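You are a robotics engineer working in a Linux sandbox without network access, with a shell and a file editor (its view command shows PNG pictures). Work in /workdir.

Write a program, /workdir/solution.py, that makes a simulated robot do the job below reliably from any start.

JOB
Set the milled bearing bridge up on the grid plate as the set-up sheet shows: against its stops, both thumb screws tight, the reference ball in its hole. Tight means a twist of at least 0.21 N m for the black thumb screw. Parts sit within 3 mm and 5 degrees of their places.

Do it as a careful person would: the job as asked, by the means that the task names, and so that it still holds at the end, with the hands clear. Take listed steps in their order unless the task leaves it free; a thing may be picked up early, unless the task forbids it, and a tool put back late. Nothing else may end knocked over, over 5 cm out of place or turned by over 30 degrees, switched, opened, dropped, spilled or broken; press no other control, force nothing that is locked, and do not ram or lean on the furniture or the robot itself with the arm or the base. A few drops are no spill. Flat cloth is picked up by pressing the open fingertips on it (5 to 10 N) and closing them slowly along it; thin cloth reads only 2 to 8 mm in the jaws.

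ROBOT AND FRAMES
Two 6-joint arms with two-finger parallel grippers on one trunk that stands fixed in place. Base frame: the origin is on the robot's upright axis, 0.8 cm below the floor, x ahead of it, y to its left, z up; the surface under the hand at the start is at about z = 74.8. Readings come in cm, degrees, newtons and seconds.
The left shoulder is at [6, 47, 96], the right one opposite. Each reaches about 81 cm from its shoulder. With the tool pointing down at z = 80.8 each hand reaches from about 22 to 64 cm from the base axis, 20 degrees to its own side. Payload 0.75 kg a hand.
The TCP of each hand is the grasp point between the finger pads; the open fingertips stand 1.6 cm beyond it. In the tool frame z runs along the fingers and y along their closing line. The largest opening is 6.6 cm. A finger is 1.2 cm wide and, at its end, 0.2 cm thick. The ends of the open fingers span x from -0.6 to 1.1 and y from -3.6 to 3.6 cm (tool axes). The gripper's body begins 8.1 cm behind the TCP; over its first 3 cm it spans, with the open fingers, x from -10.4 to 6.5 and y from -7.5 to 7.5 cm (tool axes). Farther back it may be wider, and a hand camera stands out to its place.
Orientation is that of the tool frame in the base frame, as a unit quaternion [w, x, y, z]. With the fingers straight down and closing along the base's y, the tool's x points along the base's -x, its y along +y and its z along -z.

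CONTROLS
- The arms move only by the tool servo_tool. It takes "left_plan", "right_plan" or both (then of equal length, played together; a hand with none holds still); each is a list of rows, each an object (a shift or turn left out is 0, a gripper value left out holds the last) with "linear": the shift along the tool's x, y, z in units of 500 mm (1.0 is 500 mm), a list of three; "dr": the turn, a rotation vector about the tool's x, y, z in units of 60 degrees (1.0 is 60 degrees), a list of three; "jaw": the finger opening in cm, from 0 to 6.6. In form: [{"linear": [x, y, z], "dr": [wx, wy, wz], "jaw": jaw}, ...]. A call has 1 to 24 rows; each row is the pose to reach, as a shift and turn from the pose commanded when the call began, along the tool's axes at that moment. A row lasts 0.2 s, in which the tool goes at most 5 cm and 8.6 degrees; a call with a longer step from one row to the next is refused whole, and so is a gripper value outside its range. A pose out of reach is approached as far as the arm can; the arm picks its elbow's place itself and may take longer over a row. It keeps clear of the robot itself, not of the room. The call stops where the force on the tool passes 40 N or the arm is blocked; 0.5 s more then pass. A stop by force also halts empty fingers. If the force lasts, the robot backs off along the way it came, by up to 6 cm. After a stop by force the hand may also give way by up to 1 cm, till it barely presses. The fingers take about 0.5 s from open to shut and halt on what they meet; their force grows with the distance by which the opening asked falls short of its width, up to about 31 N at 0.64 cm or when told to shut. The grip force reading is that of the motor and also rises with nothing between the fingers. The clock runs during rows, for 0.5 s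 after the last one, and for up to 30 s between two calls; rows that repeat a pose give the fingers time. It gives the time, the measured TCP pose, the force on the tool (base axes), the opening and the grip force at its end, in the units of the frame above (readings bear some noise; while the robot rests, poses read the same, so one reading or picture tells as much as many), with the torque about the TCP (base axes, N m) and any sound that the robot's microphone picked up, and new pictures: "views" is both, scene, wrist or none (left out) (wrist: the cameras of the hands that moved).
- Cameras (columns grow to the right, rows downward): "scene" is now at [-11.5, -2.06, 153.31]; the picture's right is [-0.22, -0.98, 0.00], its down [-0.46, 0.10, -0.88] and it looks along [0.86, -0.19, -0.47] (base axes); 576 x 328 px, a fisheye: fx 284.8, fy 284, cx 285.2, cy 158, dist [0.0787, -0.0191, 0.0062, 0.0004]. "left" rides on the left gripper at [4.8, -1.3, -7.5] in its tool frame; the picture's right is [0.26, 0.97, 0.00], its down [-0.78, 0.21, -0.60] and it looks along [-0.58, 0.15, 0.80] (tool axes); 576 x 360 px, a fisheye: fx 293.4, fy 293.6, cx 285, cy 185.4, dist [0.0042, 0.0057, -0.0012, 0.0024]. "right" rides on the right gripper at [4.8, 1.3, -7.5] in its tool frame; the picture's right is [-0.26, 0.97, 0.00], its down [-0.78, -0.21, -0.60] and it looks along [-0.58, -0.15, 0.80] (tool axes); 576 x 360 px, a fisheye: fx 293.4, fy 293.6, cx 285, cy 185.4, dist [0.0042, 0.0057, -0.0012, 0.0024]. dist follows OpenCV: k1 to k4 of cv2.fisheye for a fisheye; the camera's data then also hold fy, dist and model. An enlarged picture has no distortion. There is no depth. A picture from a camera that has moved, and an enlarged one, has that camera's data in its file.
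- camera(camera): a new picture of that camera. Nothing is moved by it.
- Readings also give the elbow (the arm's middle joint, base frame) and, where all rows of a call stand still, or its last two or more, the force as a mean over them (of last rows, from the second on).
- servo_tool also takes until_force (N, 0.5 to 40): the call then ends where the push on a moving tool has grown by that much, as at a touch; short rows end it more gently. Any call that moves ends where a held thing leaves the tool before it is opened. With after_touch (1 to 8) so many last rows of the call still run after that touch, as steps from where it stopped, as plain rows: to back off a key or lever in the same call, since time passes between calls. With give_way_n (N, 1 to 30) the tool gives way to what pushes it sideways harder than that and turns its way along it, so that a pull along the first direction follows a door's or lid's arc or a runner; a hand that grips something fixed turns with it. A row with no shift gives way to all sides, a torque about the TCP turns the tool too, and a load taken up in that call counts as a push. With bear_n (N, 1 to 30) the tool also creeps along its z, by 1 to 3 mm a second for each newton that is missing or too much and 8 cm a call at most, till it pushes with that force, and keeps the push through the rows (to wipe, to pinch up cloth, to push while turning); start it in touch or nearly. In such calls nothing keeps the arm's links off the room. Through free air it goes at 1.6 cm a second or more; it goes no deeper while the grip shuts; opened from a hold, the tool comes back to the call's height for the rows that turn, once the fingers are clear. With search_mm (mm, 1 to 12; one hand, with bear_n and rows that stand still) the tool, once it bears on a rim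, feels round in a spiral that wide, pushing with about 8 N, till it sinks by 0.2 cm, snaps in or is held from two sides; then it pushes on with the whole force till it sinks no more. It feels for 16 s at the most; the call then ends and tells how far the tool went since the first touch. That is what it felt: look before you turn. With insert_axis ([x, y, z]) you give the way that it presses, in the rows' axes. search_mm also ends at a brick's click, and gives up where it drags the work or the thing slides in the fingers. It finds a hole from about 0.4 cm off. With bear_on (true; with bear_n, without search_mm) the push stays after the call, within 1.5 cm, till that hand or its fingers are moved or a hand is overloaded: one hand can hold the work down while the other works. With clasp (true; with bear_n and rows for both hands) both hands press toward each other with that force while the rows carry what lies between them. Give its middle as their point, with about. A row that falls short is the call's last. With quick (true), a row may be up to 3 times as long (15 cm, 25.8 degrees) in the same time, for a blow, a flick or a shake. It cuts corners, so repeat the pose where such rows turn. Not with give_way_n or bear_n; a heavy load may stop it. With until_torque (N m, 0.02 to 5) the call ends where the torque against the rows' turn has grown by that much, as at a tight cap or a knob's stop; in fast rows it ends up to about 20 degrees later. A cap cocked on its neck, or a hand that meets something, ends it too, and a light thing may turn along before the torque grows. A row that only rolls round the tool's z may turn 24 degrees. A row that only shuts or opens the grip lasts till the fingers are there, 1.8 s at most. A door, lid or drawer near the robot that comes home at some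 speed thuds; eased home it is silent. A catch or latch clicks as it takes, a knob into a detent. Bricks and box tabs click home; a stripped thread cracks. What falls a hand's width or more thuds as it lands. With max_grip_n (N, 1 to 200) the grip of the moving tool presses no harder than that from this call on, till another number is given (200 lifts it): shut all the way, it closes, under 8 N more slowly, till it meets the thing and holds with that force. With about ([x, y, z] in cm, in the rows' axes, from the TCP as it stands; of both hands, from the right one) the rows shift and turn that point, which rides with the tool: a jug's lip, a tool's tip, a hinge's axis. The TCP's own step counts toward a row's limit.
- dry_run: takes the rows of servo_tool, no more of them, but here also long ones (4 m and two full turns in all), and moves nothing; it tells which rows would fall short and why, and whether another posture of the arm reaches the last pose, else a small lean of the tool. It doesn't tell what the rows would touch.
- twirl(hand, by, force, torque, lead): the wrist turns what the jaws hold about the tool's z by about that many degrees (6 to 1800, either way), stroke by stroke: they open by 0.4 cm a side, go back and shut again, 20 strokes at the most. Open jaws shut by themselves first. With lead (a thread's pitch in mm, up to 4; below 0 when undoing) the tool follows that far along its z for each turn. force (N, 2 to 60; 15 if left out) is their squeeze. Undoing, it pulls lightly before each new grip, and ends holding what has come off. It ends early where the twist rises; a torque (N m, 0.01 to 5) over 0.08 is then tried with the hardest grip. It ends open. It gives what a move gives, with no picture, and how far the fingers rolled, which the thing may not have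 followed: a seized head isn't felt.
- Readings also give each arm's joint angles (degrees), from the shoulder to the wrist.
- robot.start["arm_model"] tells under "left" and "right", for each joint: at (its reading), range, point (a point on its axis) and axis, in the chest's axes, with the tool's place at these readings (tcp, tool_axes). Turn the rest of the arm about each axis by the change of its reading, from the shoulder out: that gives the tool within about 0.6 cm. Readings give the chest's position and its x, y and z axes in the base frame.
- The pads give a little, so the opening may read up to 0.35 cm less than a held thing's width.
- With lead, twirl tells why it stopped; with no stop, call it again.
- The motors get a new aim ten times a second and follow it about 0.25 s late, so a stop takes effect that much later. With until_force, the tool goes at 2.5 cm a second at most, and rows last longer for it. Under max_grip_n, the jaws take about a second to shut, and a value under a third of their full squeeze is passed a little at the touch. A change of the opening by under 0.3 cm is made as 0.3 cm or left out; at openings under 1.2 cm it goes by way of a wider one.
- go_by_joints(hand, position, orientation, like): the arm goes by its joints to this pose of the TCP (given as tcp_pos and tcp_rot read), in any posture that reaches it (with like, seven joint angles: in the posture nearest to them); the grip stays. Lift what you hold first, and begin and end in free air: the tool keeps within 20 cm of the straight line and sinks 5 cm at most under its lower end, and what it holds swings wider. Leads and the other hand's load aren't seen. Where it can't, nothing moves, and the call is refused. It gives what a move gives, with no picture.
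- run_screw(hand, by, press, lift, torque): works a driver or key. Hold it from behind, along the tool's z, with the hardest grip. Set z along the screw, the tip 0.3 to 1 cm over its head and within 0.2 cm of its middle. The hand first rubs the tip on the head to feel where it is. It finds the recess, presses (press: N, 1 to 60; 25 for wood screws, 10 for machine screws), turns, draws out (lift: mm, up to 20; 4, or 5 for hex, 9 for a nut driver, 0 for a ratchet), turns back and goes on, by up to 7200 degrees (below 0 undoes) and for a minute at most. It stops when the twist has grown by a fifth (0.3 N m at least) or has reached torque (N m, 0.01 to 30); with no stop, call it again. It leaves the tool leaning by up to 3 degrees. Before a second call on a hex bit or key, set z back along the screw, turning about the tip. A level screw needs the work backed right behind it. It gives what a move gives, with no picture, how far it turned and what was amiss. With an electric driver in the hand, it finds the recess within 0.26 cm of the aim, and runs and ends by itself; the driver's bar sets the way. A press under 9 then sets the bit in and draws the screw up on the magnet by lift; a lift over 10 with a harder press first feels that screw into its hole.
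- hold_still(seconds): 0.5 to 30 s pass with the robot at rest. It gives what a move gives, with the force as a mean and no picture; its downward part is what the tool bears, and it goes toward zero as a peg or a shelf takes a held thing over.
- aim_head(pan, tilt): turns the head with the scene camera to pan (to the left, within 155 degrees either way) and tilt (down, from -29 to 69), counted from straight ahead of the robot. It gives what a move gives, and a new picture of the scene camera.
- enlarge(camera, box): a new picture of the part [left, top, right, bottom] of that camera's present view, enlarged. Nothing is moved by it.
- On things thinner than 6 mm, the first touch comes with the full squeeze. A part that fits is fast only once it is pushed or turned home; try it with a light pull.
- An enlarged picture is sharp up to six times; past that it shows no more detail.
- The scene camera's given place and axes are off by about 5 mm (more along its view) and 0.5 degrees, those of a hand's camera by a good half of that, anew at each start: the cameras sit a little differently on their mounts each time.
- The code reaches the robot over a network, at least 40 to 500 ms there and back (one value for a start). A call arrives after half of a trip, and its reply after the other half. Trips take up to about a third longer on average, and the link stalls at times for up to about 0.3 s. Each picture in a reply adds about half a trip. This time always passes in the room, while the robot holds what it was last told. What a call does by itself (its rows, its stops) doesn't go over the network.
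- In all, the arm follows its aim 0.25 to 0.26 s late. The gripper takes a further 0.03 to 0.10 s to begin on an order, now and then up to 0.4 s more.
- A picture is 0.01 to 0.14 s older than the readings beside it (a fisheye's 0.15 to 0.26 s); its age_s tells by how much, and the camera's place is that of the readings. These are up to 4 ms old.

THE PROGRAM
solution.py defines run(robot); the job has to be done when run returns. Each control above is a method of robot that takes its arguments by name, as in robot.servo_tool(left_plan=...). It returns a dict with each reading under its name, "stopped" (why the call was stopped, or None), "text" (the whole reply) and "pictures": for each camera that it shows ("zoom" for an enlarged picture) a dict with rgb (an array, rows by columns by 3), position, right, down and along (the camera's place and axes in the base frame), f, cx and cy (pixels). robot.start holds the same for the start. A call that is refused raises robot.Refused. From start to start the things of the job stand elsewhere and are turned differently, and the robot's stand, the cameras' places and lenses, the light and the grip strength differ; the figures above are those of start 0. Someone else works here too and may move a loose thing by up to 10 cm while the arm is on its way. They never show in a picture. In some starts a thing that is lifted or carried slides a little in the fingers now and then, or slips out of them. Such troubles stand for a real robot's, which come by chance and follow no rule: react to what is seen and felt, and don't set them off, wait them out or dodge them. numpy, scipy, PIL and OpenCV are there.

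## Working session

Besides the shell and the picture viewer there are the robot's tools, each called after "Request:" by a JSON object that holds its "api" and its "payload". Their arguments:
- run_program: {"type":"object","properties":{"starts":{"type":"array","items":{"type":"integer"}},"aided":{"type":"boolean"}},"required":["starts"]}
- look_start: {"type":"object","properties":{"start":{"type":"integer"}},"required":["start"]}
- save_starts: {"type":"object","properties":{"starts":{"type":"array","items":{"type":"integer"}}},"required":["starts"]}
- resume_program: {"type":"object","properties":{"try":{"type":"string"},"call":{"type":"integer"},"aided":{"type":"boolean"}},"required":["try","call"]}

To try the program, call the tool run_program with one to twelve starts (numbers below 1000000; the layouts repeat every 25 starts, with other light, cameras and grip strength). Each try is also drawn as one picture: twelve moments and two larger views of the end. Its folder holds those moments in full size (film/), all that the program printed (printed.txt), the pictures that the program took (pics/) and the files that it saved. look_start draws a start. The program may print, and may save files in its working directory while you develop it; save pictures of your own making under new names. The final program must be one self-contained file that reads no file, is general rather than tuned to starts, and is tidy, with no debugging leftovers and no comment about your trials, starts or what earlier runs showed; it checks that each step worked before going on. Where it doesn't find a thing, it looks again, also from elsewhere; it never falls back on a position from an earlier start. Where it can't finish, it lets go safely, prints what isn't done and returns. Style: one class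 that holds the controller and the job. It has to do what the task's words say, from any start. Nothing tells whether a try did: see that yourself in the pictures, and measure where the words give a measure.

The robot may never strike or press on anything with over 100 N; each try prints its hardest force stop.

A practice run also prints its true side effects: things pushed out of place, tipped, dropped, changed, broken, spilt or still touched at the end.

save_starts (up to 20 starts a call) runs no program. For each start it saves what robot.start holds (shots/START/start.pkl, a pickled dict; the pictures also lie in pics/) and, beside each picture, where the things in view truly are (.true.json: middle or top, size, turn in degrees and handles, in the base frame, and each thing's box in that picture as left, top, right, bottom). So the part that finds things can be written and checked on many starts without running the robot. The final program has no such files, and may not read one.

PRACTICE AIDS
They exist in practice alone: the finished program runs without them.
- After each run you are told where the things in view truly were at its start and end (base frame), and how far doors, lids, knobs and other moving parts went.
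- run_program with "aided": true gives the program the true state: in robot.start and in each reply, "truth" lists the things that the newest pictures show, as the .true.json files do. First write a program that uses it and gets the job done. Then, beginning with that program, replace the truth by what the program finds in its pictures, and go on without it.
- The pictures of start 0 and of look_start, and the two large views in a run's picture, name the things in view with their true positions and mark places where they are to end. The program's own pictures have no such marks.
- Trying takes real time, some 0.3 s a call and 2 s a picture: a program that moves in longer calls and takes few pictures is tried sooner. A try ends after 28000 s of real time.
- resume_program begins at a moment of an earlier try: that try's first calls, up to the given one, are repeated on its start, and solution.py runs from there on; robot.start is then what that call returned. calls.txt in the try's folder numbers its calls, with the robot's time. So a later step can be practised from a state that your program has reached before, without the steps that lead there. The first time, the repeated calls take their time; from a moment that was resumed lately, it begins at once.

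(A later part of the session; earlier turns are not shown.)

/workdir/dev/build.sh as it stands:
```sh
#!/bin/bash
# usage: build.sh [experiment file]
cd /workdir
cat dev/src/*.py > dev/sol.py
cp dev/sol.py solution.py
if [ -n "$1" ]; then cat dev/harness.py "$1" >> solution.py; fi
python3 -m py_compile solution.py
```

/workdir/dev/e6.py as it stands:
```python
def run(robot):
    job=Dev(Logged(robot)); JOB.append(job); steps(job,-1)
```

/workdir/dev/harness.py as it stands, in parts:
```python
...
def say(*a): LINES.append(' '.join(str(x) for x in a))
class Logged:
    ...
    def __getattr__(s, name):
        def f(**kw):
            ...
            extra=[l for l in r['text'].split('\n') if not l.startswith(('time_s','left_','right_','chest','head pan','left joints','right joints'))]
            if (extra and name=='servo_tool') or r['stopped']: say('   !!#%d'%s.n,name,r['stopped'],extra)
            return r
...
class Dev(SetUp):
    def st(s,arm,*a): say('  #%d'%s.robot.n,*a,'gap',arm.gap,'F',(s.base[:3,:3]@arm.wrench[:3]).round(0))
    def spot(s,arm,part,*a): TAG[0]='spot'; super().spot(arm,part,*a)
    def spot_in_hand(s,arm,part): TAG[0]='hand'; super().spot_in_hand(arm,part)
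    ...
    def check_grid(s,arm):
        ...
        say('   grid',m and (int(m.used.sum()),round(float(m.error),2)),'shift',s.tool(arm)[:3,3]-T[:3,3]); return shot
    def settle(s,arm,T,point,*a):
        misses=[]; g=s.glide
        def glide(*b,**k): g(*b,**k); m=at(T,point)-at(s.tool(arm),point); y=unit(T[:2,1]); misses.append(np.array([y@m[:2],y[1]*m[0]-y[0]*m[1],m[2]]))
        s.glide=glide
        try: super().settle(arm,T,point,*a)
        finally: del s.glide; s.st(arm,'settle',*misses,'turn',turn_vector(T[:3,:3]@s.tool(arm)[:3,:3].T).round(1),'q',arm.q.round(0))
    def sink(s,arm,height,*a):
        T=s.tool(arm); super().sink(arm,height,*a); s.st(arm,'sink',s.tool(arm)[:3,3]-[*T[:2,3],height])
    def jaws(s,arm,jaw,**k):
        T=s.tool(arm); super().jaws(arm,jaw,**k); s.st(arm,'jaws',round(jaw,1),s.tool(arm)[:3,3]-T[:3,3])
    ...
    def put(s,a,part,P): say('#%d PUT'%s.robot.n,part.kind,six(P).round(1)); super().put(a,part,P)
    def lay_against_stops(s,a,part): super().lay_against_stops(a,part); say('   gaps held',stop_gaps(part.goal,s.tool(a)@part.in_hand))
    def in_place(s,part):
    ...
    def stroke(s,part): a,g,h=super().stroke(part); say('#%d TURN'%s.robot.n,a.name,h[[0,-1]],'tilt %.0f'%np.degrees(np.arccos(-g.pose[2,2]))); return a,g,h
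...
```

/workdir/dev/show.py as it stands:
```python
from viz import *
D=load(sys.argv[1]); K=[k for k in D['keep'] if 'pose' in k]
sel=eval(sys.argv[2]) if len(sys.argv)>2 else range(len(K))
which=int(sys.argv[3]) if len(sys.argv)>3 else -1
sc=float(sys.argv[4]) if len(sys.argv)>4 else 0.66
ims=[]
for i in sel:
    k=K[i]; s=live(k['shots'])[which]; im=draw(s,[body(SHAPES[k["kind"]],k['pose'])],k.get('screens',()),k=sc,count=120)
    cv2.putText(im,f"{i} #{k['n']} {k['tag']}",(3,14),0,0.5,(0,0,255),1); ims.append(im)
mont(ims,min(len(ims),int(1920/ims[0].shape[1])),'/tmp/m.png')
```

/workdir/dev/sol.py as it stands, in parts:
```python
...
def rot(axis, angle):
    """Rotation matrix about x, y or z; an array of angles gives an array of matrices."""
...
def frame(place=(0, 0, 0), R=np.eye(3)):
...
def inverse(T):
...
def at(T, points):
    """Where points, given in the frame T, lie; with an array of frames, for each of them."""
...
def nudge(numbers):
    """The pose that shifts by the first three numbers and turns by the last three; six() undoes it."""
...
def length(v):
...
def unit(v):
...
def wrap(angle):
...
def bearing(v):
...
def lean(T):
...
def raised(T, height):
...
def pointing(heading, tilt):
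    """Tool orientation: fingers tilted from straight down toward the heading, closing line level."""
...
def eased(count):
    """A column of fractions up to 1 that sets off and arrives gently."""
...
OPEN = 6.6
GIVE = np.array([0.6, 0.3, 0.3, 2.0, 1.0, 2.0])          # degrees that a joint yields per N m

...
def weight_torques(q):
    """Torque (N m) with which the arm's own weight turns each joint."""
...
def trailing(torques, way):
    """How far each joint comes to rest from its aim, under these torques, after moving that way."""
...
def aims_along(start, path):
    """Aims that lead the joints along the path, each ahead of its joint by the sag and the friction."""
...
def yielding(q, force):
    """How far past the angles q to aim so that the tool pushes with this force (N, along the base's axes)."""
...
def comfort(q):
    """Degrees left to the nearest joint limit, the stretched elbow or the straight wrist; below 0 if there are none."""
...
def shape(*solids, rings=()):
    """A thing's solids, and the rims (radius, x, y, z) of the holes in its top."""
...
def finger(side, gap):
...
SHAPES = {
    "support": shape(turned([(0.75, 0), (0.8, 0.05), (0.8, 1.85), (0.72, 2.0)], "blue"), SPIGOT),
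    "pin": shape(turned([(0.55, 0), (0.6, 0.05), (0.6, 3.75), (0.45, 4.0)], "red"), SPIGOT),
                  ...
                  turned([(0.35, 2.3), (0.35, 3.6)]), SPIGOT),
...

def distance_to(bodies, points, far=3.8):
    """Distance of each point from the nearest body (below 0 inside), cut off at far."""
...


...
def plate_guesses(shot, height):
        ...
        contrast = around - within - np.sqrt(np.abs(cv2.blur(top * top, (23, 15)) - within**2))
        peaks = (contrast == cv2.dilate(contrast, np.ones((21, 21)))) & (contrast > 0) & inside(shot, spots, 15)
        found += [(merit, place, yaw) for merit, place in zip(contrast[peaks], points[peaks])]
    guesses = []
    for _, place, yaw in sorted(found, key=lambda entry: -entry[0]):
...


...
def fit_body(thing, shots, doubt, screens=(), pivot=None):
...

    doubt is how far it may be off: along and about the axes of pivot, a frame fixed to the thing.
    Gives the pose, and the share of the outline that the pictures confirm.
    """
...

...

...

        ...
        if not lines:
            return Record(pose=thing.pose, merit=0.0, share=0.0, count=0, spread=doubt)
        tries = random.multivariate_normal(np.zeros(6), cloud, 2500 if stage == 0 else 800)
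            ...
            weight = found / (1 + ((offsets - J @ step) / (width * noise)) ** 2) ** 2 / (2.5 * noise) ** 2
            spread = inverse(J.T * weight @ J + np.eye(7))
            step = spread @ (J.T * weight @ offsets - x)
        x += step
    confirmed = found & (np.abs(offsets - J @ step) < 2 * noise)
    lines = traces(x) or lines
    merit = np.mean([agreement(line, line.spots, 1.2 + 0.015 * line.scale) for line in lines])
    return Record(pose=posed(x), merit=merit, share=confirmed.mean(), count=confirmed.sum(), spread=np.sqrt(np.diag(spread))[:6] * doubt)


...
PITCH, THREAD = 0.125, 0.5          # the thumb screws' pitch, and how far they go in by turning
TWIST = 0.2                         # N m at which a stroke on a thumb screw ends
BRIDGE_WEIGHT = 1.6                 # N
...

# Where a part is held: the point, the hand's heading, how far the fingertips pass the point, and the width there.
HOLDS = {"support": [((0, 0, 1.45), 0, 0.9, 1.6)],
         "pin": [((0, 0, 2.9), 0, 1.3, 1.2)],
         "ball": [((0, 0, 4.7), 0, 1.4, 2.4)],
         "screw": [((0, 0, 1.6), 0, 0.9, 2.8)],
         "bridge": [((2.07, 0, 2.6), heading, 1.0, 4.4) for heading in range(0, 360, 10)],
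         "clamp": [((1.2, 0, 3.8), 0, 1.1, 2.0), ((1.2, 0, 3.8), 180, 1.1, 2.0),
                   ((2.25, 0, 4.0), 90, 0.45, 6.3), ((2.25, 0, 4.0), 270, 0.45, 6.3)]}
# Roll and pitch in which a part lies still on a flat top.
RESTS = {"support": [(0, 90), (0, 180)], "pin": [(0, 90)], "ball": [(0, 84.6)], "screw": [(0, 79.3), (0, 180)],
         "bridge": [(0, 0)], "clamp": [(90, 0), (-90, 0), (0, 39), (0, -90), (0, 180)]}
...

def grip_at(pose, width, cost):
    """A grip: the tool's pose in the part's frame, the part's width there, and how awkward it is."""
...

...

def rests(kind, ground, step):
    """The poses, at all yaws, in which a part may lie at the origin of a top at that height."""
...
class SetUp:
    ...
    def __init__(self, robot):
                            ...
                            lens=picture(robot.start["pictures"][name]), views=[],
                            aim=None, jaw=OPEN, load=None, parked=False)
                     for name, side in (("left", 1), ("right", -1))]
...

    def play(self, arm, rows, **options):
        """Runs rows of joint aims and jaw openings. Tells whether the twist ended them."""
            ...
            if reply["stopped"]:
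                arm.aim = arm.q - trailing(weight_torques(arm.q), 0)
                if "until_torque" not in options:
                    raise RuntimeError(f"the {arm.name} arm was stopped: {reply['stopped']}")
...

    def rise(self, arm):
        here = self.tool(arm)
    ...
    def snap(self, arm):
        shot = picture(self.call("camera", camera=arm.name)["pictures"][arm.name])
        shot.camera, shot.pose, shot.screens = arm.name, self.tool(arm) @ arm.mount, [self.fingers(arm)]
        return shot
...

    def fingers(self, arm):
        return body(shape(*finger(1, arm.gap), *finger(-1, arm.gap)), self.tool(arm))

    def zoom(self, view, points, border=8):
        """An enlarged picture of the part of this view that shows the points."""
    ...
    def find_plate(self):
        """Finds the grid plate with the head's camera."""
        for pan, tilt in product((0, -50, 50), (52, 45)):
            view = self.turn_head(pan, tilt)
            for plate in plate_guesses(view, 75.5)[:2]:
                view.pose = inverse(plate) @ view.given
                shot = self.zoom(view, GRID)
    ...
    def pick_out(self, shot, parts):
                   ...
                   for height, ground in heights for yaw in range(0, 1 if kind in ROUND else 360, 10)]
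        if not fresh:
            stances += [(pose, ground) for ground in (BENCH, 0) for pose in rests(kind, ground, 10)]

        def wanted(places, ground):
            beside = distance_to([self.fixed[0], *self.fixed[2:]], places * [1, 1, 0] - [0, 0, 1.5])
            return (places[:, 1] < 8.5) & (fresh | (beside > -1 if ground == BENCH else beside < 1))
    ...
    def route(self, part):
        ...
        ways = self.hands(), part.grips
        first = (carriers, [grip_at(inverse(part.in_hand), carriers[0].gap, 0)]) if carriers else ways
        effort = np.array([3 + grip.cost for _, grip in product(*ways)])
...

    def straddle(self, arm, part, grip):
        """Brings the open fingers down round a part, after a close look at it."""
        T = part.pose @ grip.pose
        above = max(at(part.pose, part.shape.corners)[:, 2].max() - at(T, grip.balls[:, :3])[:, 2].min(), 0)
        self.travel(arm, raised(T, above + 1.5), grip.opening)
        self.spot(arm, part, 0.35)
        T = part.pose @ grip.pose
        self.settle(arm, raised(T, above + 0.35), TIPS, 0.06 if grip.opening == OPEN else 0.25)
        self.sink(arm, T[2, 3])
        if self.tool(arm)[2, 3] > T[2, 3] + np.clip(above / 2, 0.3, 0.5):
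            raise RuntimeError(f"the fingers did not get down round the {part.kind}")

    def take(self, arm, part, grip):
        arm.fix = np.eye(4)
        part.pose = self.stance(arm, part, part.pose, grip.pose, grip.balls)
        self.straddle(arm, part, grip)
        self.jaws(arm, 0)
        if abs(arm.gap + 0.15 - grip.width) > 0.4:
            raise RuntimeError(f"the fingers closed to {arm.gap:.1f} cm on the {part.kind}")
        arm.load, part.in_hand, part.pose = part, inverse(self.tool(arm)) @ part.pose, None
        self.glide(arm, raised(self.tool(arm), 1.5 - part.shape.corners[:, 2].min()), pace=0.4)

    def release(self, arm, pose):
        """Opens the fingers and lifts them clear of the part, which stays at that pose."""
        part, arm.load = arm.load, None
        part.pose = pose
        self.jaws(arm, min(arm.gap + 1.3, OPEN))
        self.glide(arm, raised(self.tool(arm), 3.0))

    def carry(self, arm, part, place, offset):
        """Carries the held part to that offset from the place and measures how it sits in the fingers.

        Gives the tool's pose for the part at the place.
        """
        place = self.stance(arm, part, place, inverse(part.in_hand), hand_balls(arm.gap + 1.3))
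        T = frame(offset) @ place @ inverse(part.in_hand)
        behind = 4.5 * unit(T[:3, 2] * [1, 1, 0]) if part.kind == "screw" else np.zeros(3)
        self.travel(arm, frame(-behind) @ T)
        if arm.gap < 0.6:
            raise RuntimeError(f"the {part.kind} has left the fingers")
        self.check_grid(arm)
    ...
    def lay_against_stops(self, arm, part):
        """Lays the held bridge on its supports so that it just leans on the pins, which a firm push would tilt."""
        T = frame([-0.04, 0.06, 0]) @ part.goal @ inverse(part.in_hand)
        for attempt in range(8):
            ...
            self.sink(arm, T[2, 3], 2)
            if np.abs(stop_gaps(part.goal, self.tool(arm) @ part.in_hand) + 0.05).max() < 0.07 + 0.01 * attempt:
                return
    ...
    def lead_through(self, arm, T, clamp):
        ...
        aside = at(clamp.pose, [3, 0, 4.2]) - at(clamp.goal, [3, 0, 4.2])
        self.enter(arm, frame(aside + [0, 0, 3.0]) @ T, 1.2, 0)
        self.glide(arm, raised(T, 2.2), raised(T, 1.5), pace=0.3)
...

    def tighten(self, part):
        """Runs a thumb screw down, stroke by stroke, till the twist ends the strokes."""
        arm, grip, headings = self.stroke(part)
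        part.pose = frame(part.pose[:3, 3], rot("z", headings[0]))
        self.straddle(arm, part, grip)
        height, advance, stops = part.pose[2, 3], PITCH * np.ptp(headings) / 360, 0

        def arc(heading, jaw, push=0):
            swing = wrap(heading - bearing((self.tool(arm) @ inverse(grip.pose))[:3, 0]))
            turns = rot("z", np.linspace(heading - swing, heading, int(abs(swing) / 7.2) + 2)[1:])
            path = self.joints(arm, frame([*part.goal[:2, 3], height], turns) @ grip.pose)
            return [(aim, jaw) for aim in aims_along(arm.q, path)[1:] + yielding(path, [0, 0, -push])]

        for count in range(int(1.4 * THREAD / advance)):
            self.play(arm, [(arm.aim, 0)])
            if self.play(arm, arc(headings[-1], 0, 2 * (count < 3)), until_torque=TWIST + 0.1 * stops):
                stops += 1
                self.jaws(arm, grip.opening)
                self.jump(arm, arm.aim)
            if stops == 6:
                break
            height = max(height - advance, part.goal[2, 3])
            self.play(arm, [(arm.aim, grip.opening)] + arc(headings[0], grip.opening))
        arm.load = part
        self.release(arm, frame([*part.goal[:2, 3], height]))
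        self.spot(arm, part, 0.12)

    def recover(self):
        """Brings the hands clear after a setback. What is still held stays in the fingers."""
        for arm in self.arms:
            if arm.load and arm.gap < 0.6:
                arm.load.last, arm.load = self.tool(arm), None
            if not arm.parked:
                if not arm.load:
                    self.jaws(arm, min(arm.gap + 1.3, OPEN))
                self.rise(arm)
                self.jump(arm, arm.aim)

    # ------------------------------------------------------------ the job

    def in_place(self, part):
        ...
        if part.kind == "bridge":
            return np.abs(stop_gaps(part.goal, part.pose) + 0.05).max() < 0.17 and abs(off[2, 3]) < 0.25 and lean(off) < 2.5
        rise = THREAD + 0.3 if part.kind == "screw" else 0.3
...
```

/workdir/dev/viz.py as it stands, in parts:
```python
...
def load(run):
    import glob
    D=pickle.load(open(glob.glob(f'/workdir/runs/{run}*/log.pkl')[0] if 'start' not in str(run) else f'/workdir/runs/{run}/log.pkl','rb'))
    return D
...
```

```bash
cd /workdir && rm -rf dev/src_v2 && cp -r dev/src dev/src_v2 && cat > dev/ed.py <<'E'
def sub(f,a,b,n=1):
    p='/workdir/dev/src/'+f+'.py' if '/' not in f else '/workdir/'+f; s=open(p).read(); assert s.count(a)==n,(f,s.count(a),a[:70]); open(p,'w').write(s.replace(a,b))
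def cut(f,a,z,b):
    "replace from a up to (not including) z"
    p='/workdir/dev/src/'+f+'.py' if '/' not in f else '/workdir/'+f; s=open(p).read(); assert s.count(a)==1,(f,s.count(a),a[:70]); i=s.index(a); j=len(s) if z is None else s.index(z,i+1); open(p,'w').write(s[:i]+b+s[j:])
E
python3 - <<'E'
import sys; sys.path.insert(0,'/workdir/dev')
from ed import *
sub('10_geom','''GIVE = np''','''SHOULDER = np.array([0, 1.0, 0, 0, 0, 0])
UP = np.array([0, 0, 1.0])
GIVE = np''')
sub('30_vision','''        peaks = (contrast == cv2.dilate(contrast, np.ones((21, 21)))) & (contrast > 0) & inside(shot, spots, 15)
''','''        peaks = (contrast == cv2.dilate(contrast, np.ones((21, 21)))) & (contrast > 0)
        peaks &= inside(shot, spots, 15) & (length(points[..., :2]) < 95)
''')
sub('40_fit','''    Gives the pose, and the share of the outline that the pictures confirm.''','''    Gives the pose, and how well the pictures confirm it (0 to 1).''')
sub('40_fit',''', merit=0.0, share=0.0, count=0, spread=doubt)''',''', merit=0.0)''')
sub('40_fit','''            spread = inverse(J.T * weight @ J + np.eye(7))
            step = spread @ (J.T * weight @ offsets - x)''','''            step = np.linalg.solve(J.T * weight @ J + np.eye(7), J.T * weight @ offsets - x)''')
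sub('40_fit','''    confirmed = found & (np.abs(offsets - J @ step) < 2 * noise)
''','')
sub('40_fit',''', share=confirmed.mean(), count=confirmed.sum(), spread=np.sqrt(np.diag(spread))[:6] * doubt)''',')')

sub('45_grips','''TWIST = 0.2                         # N m at which a stroke on a thumb screw ends''','''TWIST = 0.22                        # N m that a tight thumb screw has to withstand''')
cut('45_grips','# Where a part is held','# Roll and pitch','''# Where a part is held: the point, the hand's heading, how far the fingertips pass the point,
# the width there, and the opening with which the fingers come and go.
HOLDS = {"support": [((0, 0, 1.45), 0, 0.9, 1.6, 3.0)],
         "pin": [((0, 0, 2.9), 0, 1.3, 1.2, 2.6)],
         "ball": [((0, 0, 1.3), 0, 0.9, 1.6, 3.8), ((0, 0, 4.7), 0, 1.4, 2.4, 3.8)],
         "screw": [((0, 0, 1.6), 0, 0.9, 2.8, 4.2)],
         "bridge": [((2.07, 0, 2.6), heading, 1.0, 4.4, 5.8) for heading in range(0, 360, 10)],
         "clamp": [((1.2, 0, 3.8), 0, 1.1, 2.0, 3.4), ((1.2, 0, 3.8), 180, 1.1, 2.0, 3.4),
                   ((2.25, 0, 4.0), 90, 0.45, 6.3, OPEN), ((2.25, 0, 4.0), 270, 0.45, 6.3, OPEN)]}
''')
cut('45_grips','def grip_at','def rests','''def grip_at(pose, width, opening, cost):
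    """A grip: the tool's pose in the part's frame, the part's width there, and how awkward it is."""
    return Record(pose=pose, width=width, opening=opening, balls=hand_balls(opening), cost=cost)


def grips_for(kind):
    grips = []
    for (point, heading, reach, width, opening), tilt, side, shallow in product(
            HOLDS[kind], (5, 18, 30, 38, 45, 52, 90, 128, 140), (1, -1), (False, True)):
        pose = frame(point, pointing(heading, side * tilt)) @ frame([0, 0, 0.25 if shallow else reach] - TIPS)
        on_sphere = kind == "ball" and width > 2
        cost = min((tilt - 22) ** 2 / 700, 2) + 2 * shallow + (side < 0) + (opening == OPEN) + 3 * on_sphere
        if clearance([body(SHAPES[kind])], pose, hand_balls(width + 0.3)) > 0.06:
            grips.append(grip_at(pose, width, opening, cost))
    return grips


''')

sub('50_control','''aim=None, jaw=OPEN, load=None''','''aim=None, jaw=OPEN, wide=OPEN, load=None''')
sub('50_control','''                arm.aim = arm.q - trailing(weight_torques(arm.q), 0)
''','''                for each in self.arms:
                    each.aim = each.q
''')
sub('50_control','''    def play(self''','''    def steady(self, arm):
        """Makes the arm's aim known again after a stop."""
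        self.jump(arm, arm.q - trailing(weight_torques(arm.q), 0))

    def play(self''')
cut('50_control','    def settle','    def rise','''    def settle(self, arm, T, point, slack, height=0.7, way=UP):
        """Comes down to T; where that point of the tool ends beside the way through its place, it tries again."""
        aimed = T
        for attempt in range(6):
            self.glide(arm, raised(aimed, height), aimed, pace=0.5)
            miss = at(T, point) - at(self.tool(arm), point)
            aside = miss - way * miss[2] / way[2]
            if max(abs(T[:3, 1] @ aside) / slack, length(aside) / max(slack, 0.12)) < 1 + attempt / 5:
                break
            aimed = frame(miss / (attempt + 1.7)) @ aimed

    def sink(self, arm, height, push=0.0, short=0.65):
        """Goes on straight down till the TCP is at that height, and presses for a moment with that force."""
        here = self.tool(arm)
        path = self.line(arm, here, raised(here, height - here[2, 3]), pace=0.35)
        aims = self.aims(arm, path)
        if push:
            aims[-1:-1] = [aims[-2] + yielding(path[-1], -push * part * UP) for part in (0.5, 1, 1, 1, 0.3)]
        self.play(arm, [(aim, arm.jaw) for aim in aims])
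        if self.tool(arm)[2, 3] > height + short:
            raise RuntimeError(f"the {arm.name} hand did not get down")

    def dip(self, arm, angle):
        """Lowers the arm by the shoulder alone: joints that stick and slip in turn would make the tool waver."""
        path = arm.q + SHOULDER * angle * np.vstack([eased(4), 1])
        self.play(arm, [(np.where(SHOULDER, aim, arm.aim), arm.jaw) for aim in self.aims(arm, path)])

''')

cut('60_see','        for pan, tilt in product','                view.pose = inverse(plate)','''        for tilt, pan in product((52, 44), (0, -45, 45, -80, 80)):
            view = self.turn_head(pan, tilt)
            guesses = plate_guesses(view, 76)
            for plate in [T for T in guesses if abs(bearing(T[:3, 3] - view.given[:3, 3]) - pan) < 27][:2]:
''')

sub('70_job','''[grip_at(inverse(part.in_hand), carriers[0].gap, 0)])''','''[grip_at(inverse(part.in_hand), 0, carriers[0].wide, 0)])''')
cut('70_job','    def straddle','    def lay_against','''    def straddle(self, arm, part, grip):
        """Brings the open fingers down round a part, after a close look at it."""
        T, arm.wide = part.pose @ grip.pose, grip.opening
        above = max(at(part.pose, part.shape.corners)[:, 2].max() - at(T, grip.balls[:, :3])[:, 2].min(), 0)
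        self.travel(arm, raised(T, above + 1.5), arm.wide)
        self.spot(arm, part, 0.35)
        T = part.pose @ grip.pose
        self.settle(arm, raised(T, above + 0.35), TIPS, 0.06 if arm.wide == OPEN else 0.25)
        self.sink(arm, T[2, 3], short=np.clip(above / 2, 0.3, 0.5))

    def take(self, arm, part, grip):
        """Grips the part and lifts it out. One that leans in its hole is set upright first, as it would jam."""
        arm.fix = np.eye(4)
        part.pose = self.stance(arm, part, part.pose, grip.pose, grip.balls)
        self.straddle(arm, part, grip)
        self.jaws(arm, 0)
        pose, part.pose, T = part.pose, None, self.tool(arm)
        if abs(arm.gap + 0.15 - grip.width) > 0.4:
            raise RuntimeError(f"the fingers closed to {arm.gap:.1f} cm on the {part.kind}")
        arm.load, part.in_hand = part, inverse(T) @ pose
        if 4 < lean(pose) < 33:
            foot = at(pose, -0.8 * UP)
            T = nudge(np.r_[foot, lean(pose) * unit(np.cross(pose[:3, 2], UP))]) @ frame(-foot) @ T
        try:
            self.glide(arm, T, raised(T, 1.5 - part.shape.corners[:, 2].min()), pace=0.4)
        except RuntimeError:
            arm.load = None
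            raise

    def release(self, arm, pose):
        """Opens the fingers and lifts them off the part, which stays at that pose."""
        part, arm.load = arm.load, None
        part.pose = pose
        self.jaws(arm, arm.wide)
        self.glide(arm, raised(self.tool(arm), 3.0))

    def carry(self, arm, part, place, offset):
        """Carries the held part to that offset from the place and measures how it sits in the fingers.

        Gives the tool's pose for the part at the place.
        """
        place = self.stance(arm, part, place, inverse(part.in_hand), hand_balls(arm.wide))
        T = frame(offset) @ place @ inverse(part.in_hand)
        behind = 4.5 * unit(T[:3, 2] * [1, 1, 0]) if part.kind == "screw" else np.zeros(3)
        self.travel(arm, frame(-behind) @ T)
        if arm.gap < 0.6:
            raise RuntimeError(f"the {part.kind} has left the fingers")
        self.check_grid(arm)
        self.spot_in_hand(arm, part)
        T = place @ inverse(part.in_hand)
        if comfort(self.joints(arm, T)) < -5.5 or clearance(self.bodies(part), T, hand_balls(arm.gap)) < -0.2:
            raise RuntimeError(f"the {part.kind} has slid too far in the fingers")
        return T

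    def enter(self, arm, T):
        """Dips the held part's tip into the hole whose rim it meets when the tool is at T."""
        tip, q = at(arm.load.in_hand, arm.load.shape.corners[:, 2].min() * UP), self.joints(arm, T)
        way = at(self.tool(arm, q + SHOULDER), tip) - at(self.tool(arm, q), tip)
        ahead, across = 0.16 * np.cross(T[:3, 1], UP), 0.16 * T[:3, 1]

        def depth():
            return at(T, tip)[2] - at(self.tool(arm), tip)[2]

        for aside in (0, -ahead, across, -across, ahead):
            self.settle(arm, frame(0.6 * way / way[2] - 0.2 * UP + aside) @ T, tip, 0.1, way=way)
            for wanted in (0.55, 0.85):
                if depth() < 0.3:
                    self.dip(arm, (depth() - wanted) / way[2])
            if depth() >= 0.3:
                return
        raise RuntimeError(f"the {arm.load.kind} did not enter its hole")

    def put(self, arm, part, place):
        """Brings the held part to the place, sets it in and looks whether it is there."""
        final = np.allclose(place, part.goal)
        if final and part.kind == "bridge":
            T = self.carry(arm, part, place, [0.4, -0.4, 3.4])
            self.settle(arm, frame([0.4, -0.4, 2.35]) @ T, part.in_hand[:3, 3], 0.15)
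            self.sink(arm, T[2, 3] + 0.5)
            self.lay_against_stops(arm, part)
        elif final and part.kind == "screw":
            place = raised(place, THREAD)
            self.lead_through(arm, self.carry(arm, part, place, 6.2 * UP), self.clamp_of(part))
        elif part.kind in PLUGGED and lean(place) < 1:
            depth = -part.shape.corners[:, 2].min() - PLUGGED[part.kind]
            T = self.carry(arm, part, place, (depth + 1.4) * UP)
            self.enter(arm, raised(T, depth))
            if part.kind not in RACKED:         # the others slide home by their own weight, where a push may jam them
                self.sink(arm, T[2, 3] - 0.1, 3)
        else:
            self.sink(arm, self.carry(arm, part, place, 1.8 * UP)[2, 3] - 0.1, 1)
        self.release(arm, place)
        self.spot(arm, part, 0.12)

''')
sub('70_job','''T = frame([-0.04, 0.06, 0]) @ part.goal''','''T = frame([-0.03, 0.04, 0]) @ part.goal''')
sub('70_job','''@ part.in_hand) + 0.05).max() < 0.07''','''@ part.in_hand) + 0.03).max() < 0.07''')
sub('70_job','''part.pose) + 0.05).max() < 0.17''','''part.pose) + 0.03).max() < 0.17''')
cut('70_job','        self.enter(arm, frame(aside','    def tighten','''        self.enter(arm, frame(aside + 4.2 * UP) @ T)
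        self.sink(arm, T[2, 3] + 2.9)
        self.glide(arm, raised(T, 2.2), raised(T, 1.5), pace=0.3)
        clamp.pose = clamp.goal
        self.sink(arm, T[2, 3] - 0.1, 2)

''')
cut('70_job','    def tighten','    # ------------------------------------------------------------ the job','''    def tighten(self, part):
        """Runs a thumb screw down till it withstands the twist, then pulls it up and tries it twice more."""
        arm, grip, headings = self.stroke(part)
        part.pose = frame(part.pose[:3, 3], rot("z", headings[0]))
        self.straddle(arm, part, grip)
        height, advance = part.pose[2, 3], PITCH * np.ptp(headings) / 360

        def arc(heading, jaw, push=0):
            swing = wrap(heading - bearing((self.tool(arm) @ inverse(grip.pose))[:3, 0]))
            turns = rot("z", np.linspace(heading - swing, heading, int(abs(swing) / 7.2) + 2)[1:])
            path = self.joints(arm, frame([*part.goal[:2, 3], height], turns) @ grip.pose)
            return [(aim, jaw) for aim in aims_along(arm.q, path)[1:] + yielding(path, -push * UP)]

        limits = [TWIST, 2 * TWIST, 2 * TWIST] * 2 + [TWIST]
        for count in range(int(1.4 * THREAD / advance) + len(limits)):
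            self.play(arm, [(arm.aim, 0)])
            withstood = self.play(arm, arc(headings[-1], 0, 2 * (count < 3)), until_torque=limits[0])
            if withstood:
                self.jaws(arm, arm.wide)
                self.steady(arm)
            if withstood or limits[0] > TWIST:
                limits.pop(0)
            if not limits:
                break
            height = max(height - advance, part.goal[2, 3])
            self.play(arm, [(arm.aim, arm.wide)] + arc(headings[0], arm.wide))
        arm.load = part
        self.release(arm, frame([*part.goal[:2, 3], height]))
        self.spot(arm, part, 0.12)
        if limits or part.pose[2, 3] > part.goal[2, 3] + 0.3:
            raise RuntimeError("the screw did not come tight on its clamp")

    def recover(self):
        """Brings the hands clear after a setback. What is still held stays in the fingers."""
        for arm in self.arms:
            if arm.load and arm.gap < 0.6:
                arm.load.last, arm.load = self.tool(arm), None
            if not arm.parked:
                if not arm.load:
                    self.jaws(arm, arm.wide)
                self.rise(arm)
                self.steady(arm)

''')
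sub('dev/harness.py','''    def settle(s,arm,T,point,*a):''','''    def dip(s,arm,angle):
        T=s.tool(arm); super().dip(arm,angle); s.st(arm,'dip %.2f'%angle,s.tool(arm)[:3,3]-T[:3,3],'tip',at(s.tool(arm)@arm.load.in_hand,arm.load.shape.corners[:,2].min()*UP))
    def settle(s,arm,T,point,*a,**kw):''')
sub('dev/harness.py','super().settle(arm,T,point,*a)','super().settle(arm,T,point,*a,**kw)')
cut('dev/harness.py','    def sink','    def jaws','''    def sink(s,arm,height,*a,**k):
        T=s.tool(arm)
        try: super().sink(arm,height,*a,**k)
        finally: s.st(arm,'sink',s.tool(arm)[:3,3]-[*T[:2,3],height])
''')
sub('dev/harness.py',"say('   !!#%d'%s.n,name,r['stopped'],extra)","say('   !!#%d'%s.n,name,str(r['stopped'])[:70],[x for x in extra if not x.startswith('stop')])")
E
bash dev/build.sh dev/e6.py && python3 - <<'E'
import sys; sys.path.insert(0,'/workdir/dev')
from viz import *
print([(round(180-lean(g.pose)),g.width,round(g.cost,1)) for g in grips_for('ball') if g.cost<3.6])
E
python3 dev/plan.py 0 2 6 15 112 34
```

```text
[(5, 1.6, 0.4), (5, 1.6, 2.4), (5, 1.6, 1.4), (5, 1.6, 3.4), (18, 1.6, 0.0), (18, 1.6, 2.0), (18, 1.6, 1.0), (18, 1.6, 3.0), (30, 1.6, 0.1), (30, 1.6, 2.1), (30, 1.6, 1.1), (30, 1.6, 3.1), (38, 1.6, 0.4), (38, 1.6, 2.4), (38, 1.6, 1.4), (38, 1.6, 3.4), (45, 1.6, 0.8), (45, 1.6, 2.8), (45, 1.6, 1.8), (52, 1.6, 1.3), (52, 1.6, 3.3), (52, 1.6, 2.3), (90, 1.6, 2), (90, 1.6, 3), (128, 1.6, 2), (128, 1.6, 3), (140, 1.6, 2), (140, 1.6, 3), (5, 2.4, 3.4), (18, 2.4, 3.0), (30, 2.4, 3.1), (38, 2.4, 3.4)]
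0 18s su L30>C3 | su L38>F3 | su L30>D2 | pi L30>C4 | pi L45>F4 | pi L18>B2 | br R45>(0,0) | cl Re30>E1/0 L30>A3/0 | cl Re38>H1/75 R45>H3/155 | sc R30>E1 L30>B3 turnL18:70 | sc R38>G3 turnR38:70 | ba L30>D1 R52s>H5
2 18s su L38>C3 | su L30>C1 R30>F3 | su L38>D2 | pi L38>C4 | pi L30>C1 R38>F4 | pi L30>B2 | br R30>(0,0) | cl R30>B1/-15 L30>A3/0 | cl Re30>H1/60 R30>H3/180 | sc R38>B3 turnL38:70 | sc R30>G3 turnR30:70 | ba L18>A1 R38>H5
6 16s su L45>A1 R38>C3 | su L45>A1 R38>F3 | su L45>A1 R38>D2 | pi L45>A1 R52>C4 | pi L45>A1 R38>F4 | pi L45>A1 R38>B2 | br R38>(0,0) | cl Re45>A3/0 | cl Re30>H1/45 R38>H3/145 | sc R38>B3 turnR45:56 | sc R38>G3 turnR38:70 | ba L45>A1 R45s>H5
15 18s su R45>C3 | su L38>(-25,-3) R45>F3 | su L45>(-25,-3) R45>D2 | pi L38>(-25,-3) R45>C4 | pi L38>(-25,-3) R45>F4 | pi L45>(-25,-3) R45>B2 | br R18>(0,0) | cl R30>A3/0 | cl R18>H3/180 | sc R18>B3 turnR18:70 | sc R18>G3 turnR18:70 | ba R38>H5
112 7s su R18>C3 | su R30>F3 | su R18>D2 | pi R18>C4 | pi R18>F4 | pi R30>B2 | br R-30s>(-20,-16) R18>(0,0) | cl R18>A3/0 | cl R18>H3/180 | sc R18>B3 turnR18:70 | sc R18>G3 turnR5:69 | ba R5>H5
34 19s su L38>A1 R52>C3 | su L45>B1 R38>F3 | su L45>B1 R38>D2 | pi FAIL | pi L38>A1 R45>F4 | pi L52s>B2 | br R38>(0,0) | cl FAIL | cl Re18>H1/60 R38>H3/165 | sc R52>B3 FAIL | sc R30>G3 turnR38:69 | ba L45>A1 R45s>H5
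```

```bash
cd /workdir && python3 - <<'E'
import sys; sys.path.insert(0,'/workdir/dev')
from ed import *
cut('45_grips','def grips_for','def rests','''def grips_for(kind):
    grips, form = [], SHAPES[kind]
    for (point, heading, reach, width, opening), tilt, side, shallow in product(
            HOLDS[kind], (5, 18, 30, 38, 45, 52, 90, 128, 140), (1, -1), (False, True)):
        pose = frame(point, pointing(heading, side * tilt)) @ frame((0.25 if shallow else reach) * UP - TIPS)
        on_sphere = kind == "ball" and width > 2
        cost = min((tilt - 22) ** 2 / 700, 2) + 2 * shallow + (side < 0) + (opening == OPEN) + 3 * on_sphere
        remote = form.corners[length(form.corners - point) > 1 + width]
        if (clearance([body(form)], pose, hand_balls(width + 0.3)) > 0.06
                and (distance_to([fingers(width, pose)], remote) > 0.15).all()):
            grips.append(grip_at(pose, width, opening, cost))
    return grips


''')
sub('20_shapes','''def distance_to''','''def fingers(gap, pose):
    return body(shape(*finger(1, gap), *finger(-1, gap)), pose)


def distance_to''')
sub('60_see','''    def fingers(self, arm):
        return body(shape(*finger(1, arm.gap), *finger(-1, arm.gap)), self.tool(arm))

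''','')
sub('60_see','self.fingers(arm)','fingers(arm.gap, self.tool(arm))',2)
E
bash dev/build.sh dev/e6.py && python3 - <<'E'
import sys; sys.path.insert(0,'/workdir/dev')
from viz import *
t=time.time()
print([(round(180-lean(g.pose)),g.width,round(g.cost,1)) for g in grips_for('ball') if g.cost<3.6])
print({k:len(grips_for(k)) for k in SHAPES},time.time()-t)
E
python3 dev/plan.py 0 2 6 15 112 | sed 's/.*| ba/ba/'
```

```text
[(38, 1.6, 1.4), (38, 1.6, 3.4), (45, 1.6, 1.8), (52, 1.6, 3.3), (52, 1.6, 2.3), (90, 1.6, 2), (90, 1.6, 3), (128, 1.6, 2), (128, 1.6, 3), (140, 1.6, 2), (140, 1.6, 3), (5, 2.4, 3.4), (18, 2.4, 3.0), (30, 2.4, 3.1), (38, 2.4, 3.4)]
{'support': 36, 'pin': 36, 'ball': 55, 'clamp': 144, 'screw': 36, 'bridge': 704} 3.2443675994873047
ba L-38>E1 R52s>H5
ba L-38>B1 R38s>H5
ba L-45>A1 R45s>H5
ba R52s>H5
ba R18s>H5
```

```bash
cd /workdir && python3 - <<'E'
import sys; sys.path.insert(0,'/workdir/dev')
from viz import *
form=SHAPES['ball']; point=(0,0,1.3)
for t in (18,30,38,45,52,-30,-38,-45):
    pose=frame(point,pointing(0,t))@frame(0.9*UP-TIPS)
    remote=form.corners[length(form.corners-point)>2.6]
    F=fingers(1.6,pose)
    print(t,at(inverse(pose),[0,0,4.7]),[distance_to([body(Record(solids=[s]),pose)],remote).min().round(2) for s in F.shape.solids[:2]])
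print(F.shape.solids[0].planes)
E
```

```text
18 [-0.771  0.    -2.534] [np.float64(-0.04), np.float64(0.59)]
30 [-1.42   0.    -2.244] [np.float64(-0.07), np.float64(0.73)]
38 [-1.813  0.    -1.979] [np.float64(-0.06), np.float64(0.9)]
45 [-2.124  0.    -1.704] [np.float64(0.03), np.float64(1.1)]
52 [-2.399  0.    -1.393] [np.float64(0.15), np.float64(1.37)]
-30 [ 1.98   0.    -2.244] [np.float64(0.05), np.float64(0.73)]
-38 [ 2.373  0.    -1.979] [np.float64(0.17), np.float64(0.9)]
-45 [ 2.684  0.    -1.704] [np.float64(0.36), np.float64(1.1)]
[[-0.928 -0.     0.373 -0.8  ]
 [-0.925  0.02   0.379 -0.828]
 [ 0.    -0.995 -0.1    0.955]
 [-0.    -0.    -1.    -5.2  ]
 [ 0.     0.     1.    -1.6  ]
 [ 0.     0.911  0.412 -1.525]
 [ 0.     0.988  0.154 -2.705]
 [ 0.983 -0.     0.183 -1.06 ]
 [ 0.984  0.     0.178 -1.08 ]]
```

```bash
cd /workdir && python3 dev/held.py 024_start8 528 548 | cut -c1-90;  python3 dev/held.py 024_start4 540 560 | cut -c1-90; python3 dev/show.py 024_start8 "[51,52,53]" -1 0.9
```

```text
528 8 tips [-21.13   2.04   6.32] tilt 30.4 ball [-21.86   1.75   2.64] 0 lag [ 0.04 -0.38
529 13 tips [-21.2    1.83   3.23] tilt 30.1 ball [-21.86   1.75   2.64] 0 lag [-0.01 -0.3
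530 2 tips [-21.19   1.86   3.25] tilt 30.3 ball [-21.86   1.75   2.64] 1 lag [-0.02 -0.34
531 10 tips [-21.22   1.88   5.84] tilt 30.4 ball [-21.96   1.76   5.24] 1 lag [ 0.04 -0.0
532 24 tips [-4.34 -6.05  6.14] tilt 29.6 ball [-5.23 -5.99  5.54] 2 lag [-0.15 -0.5   0.7
535 8 tips [-4.46 -5.9   5.02] tilt 29.1 ball [-5.41 -5.87  4.44] 1 lag [ 0.06 -0.5   0.68
536 8 tips [-4.21 -5.83  4.95] tilt 29.1 ball [-5.1  -5.81  4.34] 1 lag [ 0.05 -0.38  0.48
537 13 tips [-4.09 -5.76  4.39] tilt 30.1 ball [-5.21 -5.89  3.94] 5 lag [-0.06 -1.15  0.5
538 12 tips [-4.16 -5.82 12.54] tilt 30.0 ball [-5.21 -5.89 12.04] 5 lag [ 0.06 -0.28  0.3
539 0 tips [-4.1  -5.78 12.67] tilt 30.1 ball [-5.21 -5.89 12.24] 5 lag [ 0.08 -0.21 -0.03
540 9 tips [-4.33 -5.74  6.05] tilt 29.6 ball [-5.41 -5.87  5.64] 5 lag [ 0.08 -0.3   0.49
543 9 tips [-4.22 -5.73  4.86] tilt 34.0 ball [-5.2  -5.79  4.34] 1 lag [ 0.04 -0.13  0.14
544 8 tips [-4.14 -5.76  4.81] tilt 34.0 ball [-5.1  -5.81  4.34] 1 lag [ 0.01 -0.15  0.3 
545 13 tips [-4.19 -5.67  3.4 ] tilt 34.3 ball [-5.19 -5.69  2.84] 1 lag [ 0.14 -0.19  0.2
546 2 tips [-4.19 -5.68  3.41] tilt 34.1 ball [-5.19 -5.69  2.84] 0 lag [ 0.09 -0.15  0.11
547 9 tips [-4.15 -5.59  6.37] tilt 34.1 ball [-5.19 -5.69  2.84] 0 lag [-0.    0.24 -0.39
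540 12 tips [-21.25   2.08   3.08] tilt 30.7 ball [-21.61   1.98   1.64] 0 lag [ 0.02 -0.1
541 2 tips [-21.26   2.09   3.09] tilt 30.8 ball [-21.71   1.99   1.74] 2 lag [ 0.   -0.14
542 10 tips [-21.28   2.07   5.45] tilt 30.7 ball [-21.8    2.01   4.04] 2 lag [ 0.03  0.1
543 24 tips [-4.45 -5.72  5.69] tilt 29.6 ball [-5.35 -5.58  4.34] 2 lag [-0.01 -0.36  1.1
546 7 tips [-4.32 -5.7   4.49] tilt 29.7 ball [-5.23 -5.49  3.14] 1 lag [ 0.14 -0.24  0.92
547 9 tips [-4.19 -5.61  4.59] tilt 29.7 ball [-5.12 -5.41  3.24] 1 lag [ 0.07 -0.27  1.08
548 9 tips [-4.03 -5.71  4.68] tilt 29.4 ball [-4.94 -5.53  3.34] 1 lag [ 0.06 -0.14  0.7 
549 13 tips [-3.8  -5.43  4.26] tilt 30.6 ball [-4.92 -5.43  2.94] 5 lag [ 0.07 -0.87 -0.0
550 12 tips [-3.86 -5.49 12.07] tilt 30.3 ball [-4.92 -5.43 10.74] 6 lag [-0.04  0.15  0.3
551 0 tips [-3.86 -5.46 12.25] tilt 30.2 ball [-4.92 -5.43 10.94] 6 lag [ 0.    0.17 -0.06
552 8 tips [-4.14 -5.66  5.73] tilt 29.7 ball [-5.25 -5.59  4.44] 6 lag [ 0.01 -0.06  0.16
555 9 tips [-4.09 -5.47  4.82] tilt 34.9 ball [-5.12 -5.41  3.44] 1 lag [ 0.08 -0.07 -0.08
556 8 tips [-4.05 -5.64  4.61] tilt 34.9 ball [-5.05 -5.62  3.14] 1 lag [ 0.   -0.16  0.5 
557 8 tips [-4.01 -5.42  4.7 ] tilt 35.1 ball [-5.01 -5.32  3.34] 1 lag [ 0.   -0.05  0.35
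558 13 tips [-3.95 -5.48  3.43] tilt 35.0 ball [-4.91 -5.34  2.04] 0 lag [-0.04 -0.15 -0.2
559 2 tips [-3.85 -5.41  3.51] tilt 35.4 ball [-4.91 -5.34  1.84] 0 lag [-0.02 -0.18 -0.11
560 9 tips [-3.73 -5.31  6.72] tilt 35.6 ball [-4.91 -5.34  1.84] 0 lag [-0.03  0.04 -0.39
```

View /tmp/m.png

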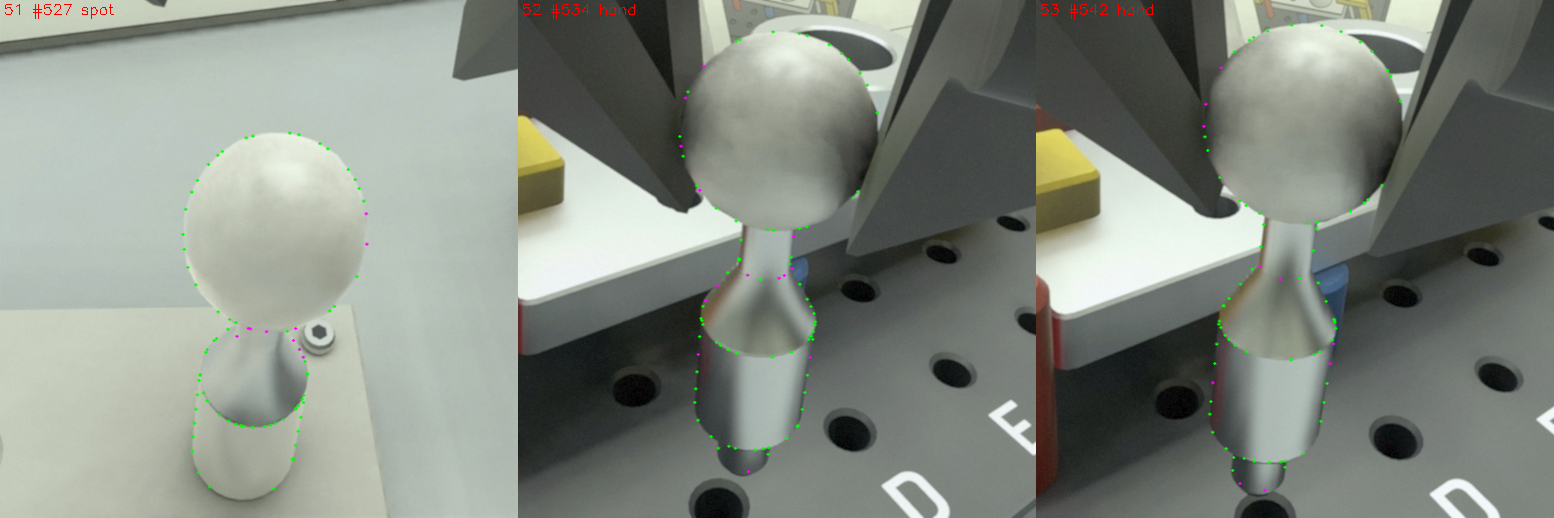

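```bash
cd /workdir && cp dev/src_v2/45_grips.py dev/src/45_grips.py && python3 - <<'E'
import sys; sys.path.insert(0,'/workdir/dev')
from ed import *
sub('45_grips','''TWIST = 0.2                         # N m at which a stroke on a thumb screw ends''','''TWIST = 0.22                        # N m that a tight thumb screw has to withstand''')
sub('70_job','''[grip_at(inverse(part.in_hand), 0, carriers[0].wide, 0)])''','''[grip_at(inverse(part.in_hand), carriers[0].gap, 0)])''')
sub('60_see','''        if not fresh:
            stances += [(pose, ground) for ground in (BENCH, 0) for pose in rests(kind, ground, 10)]
''','''        if not fresh:
            stances += [(pose, ground) for ground in (BENCH, 0) for pose in rests(kind, ground, 10)]
            stances += [(frame(0.7 * UP, rot("z", yaw) @ rot("y", tilt)), 0)
                        for yaw in range(0, 360, 30) for tilt in (10, 22) if kind in RACKED]
''')
E
bash dev/build.sh dev/e6.py
```

```text
(no output)
```

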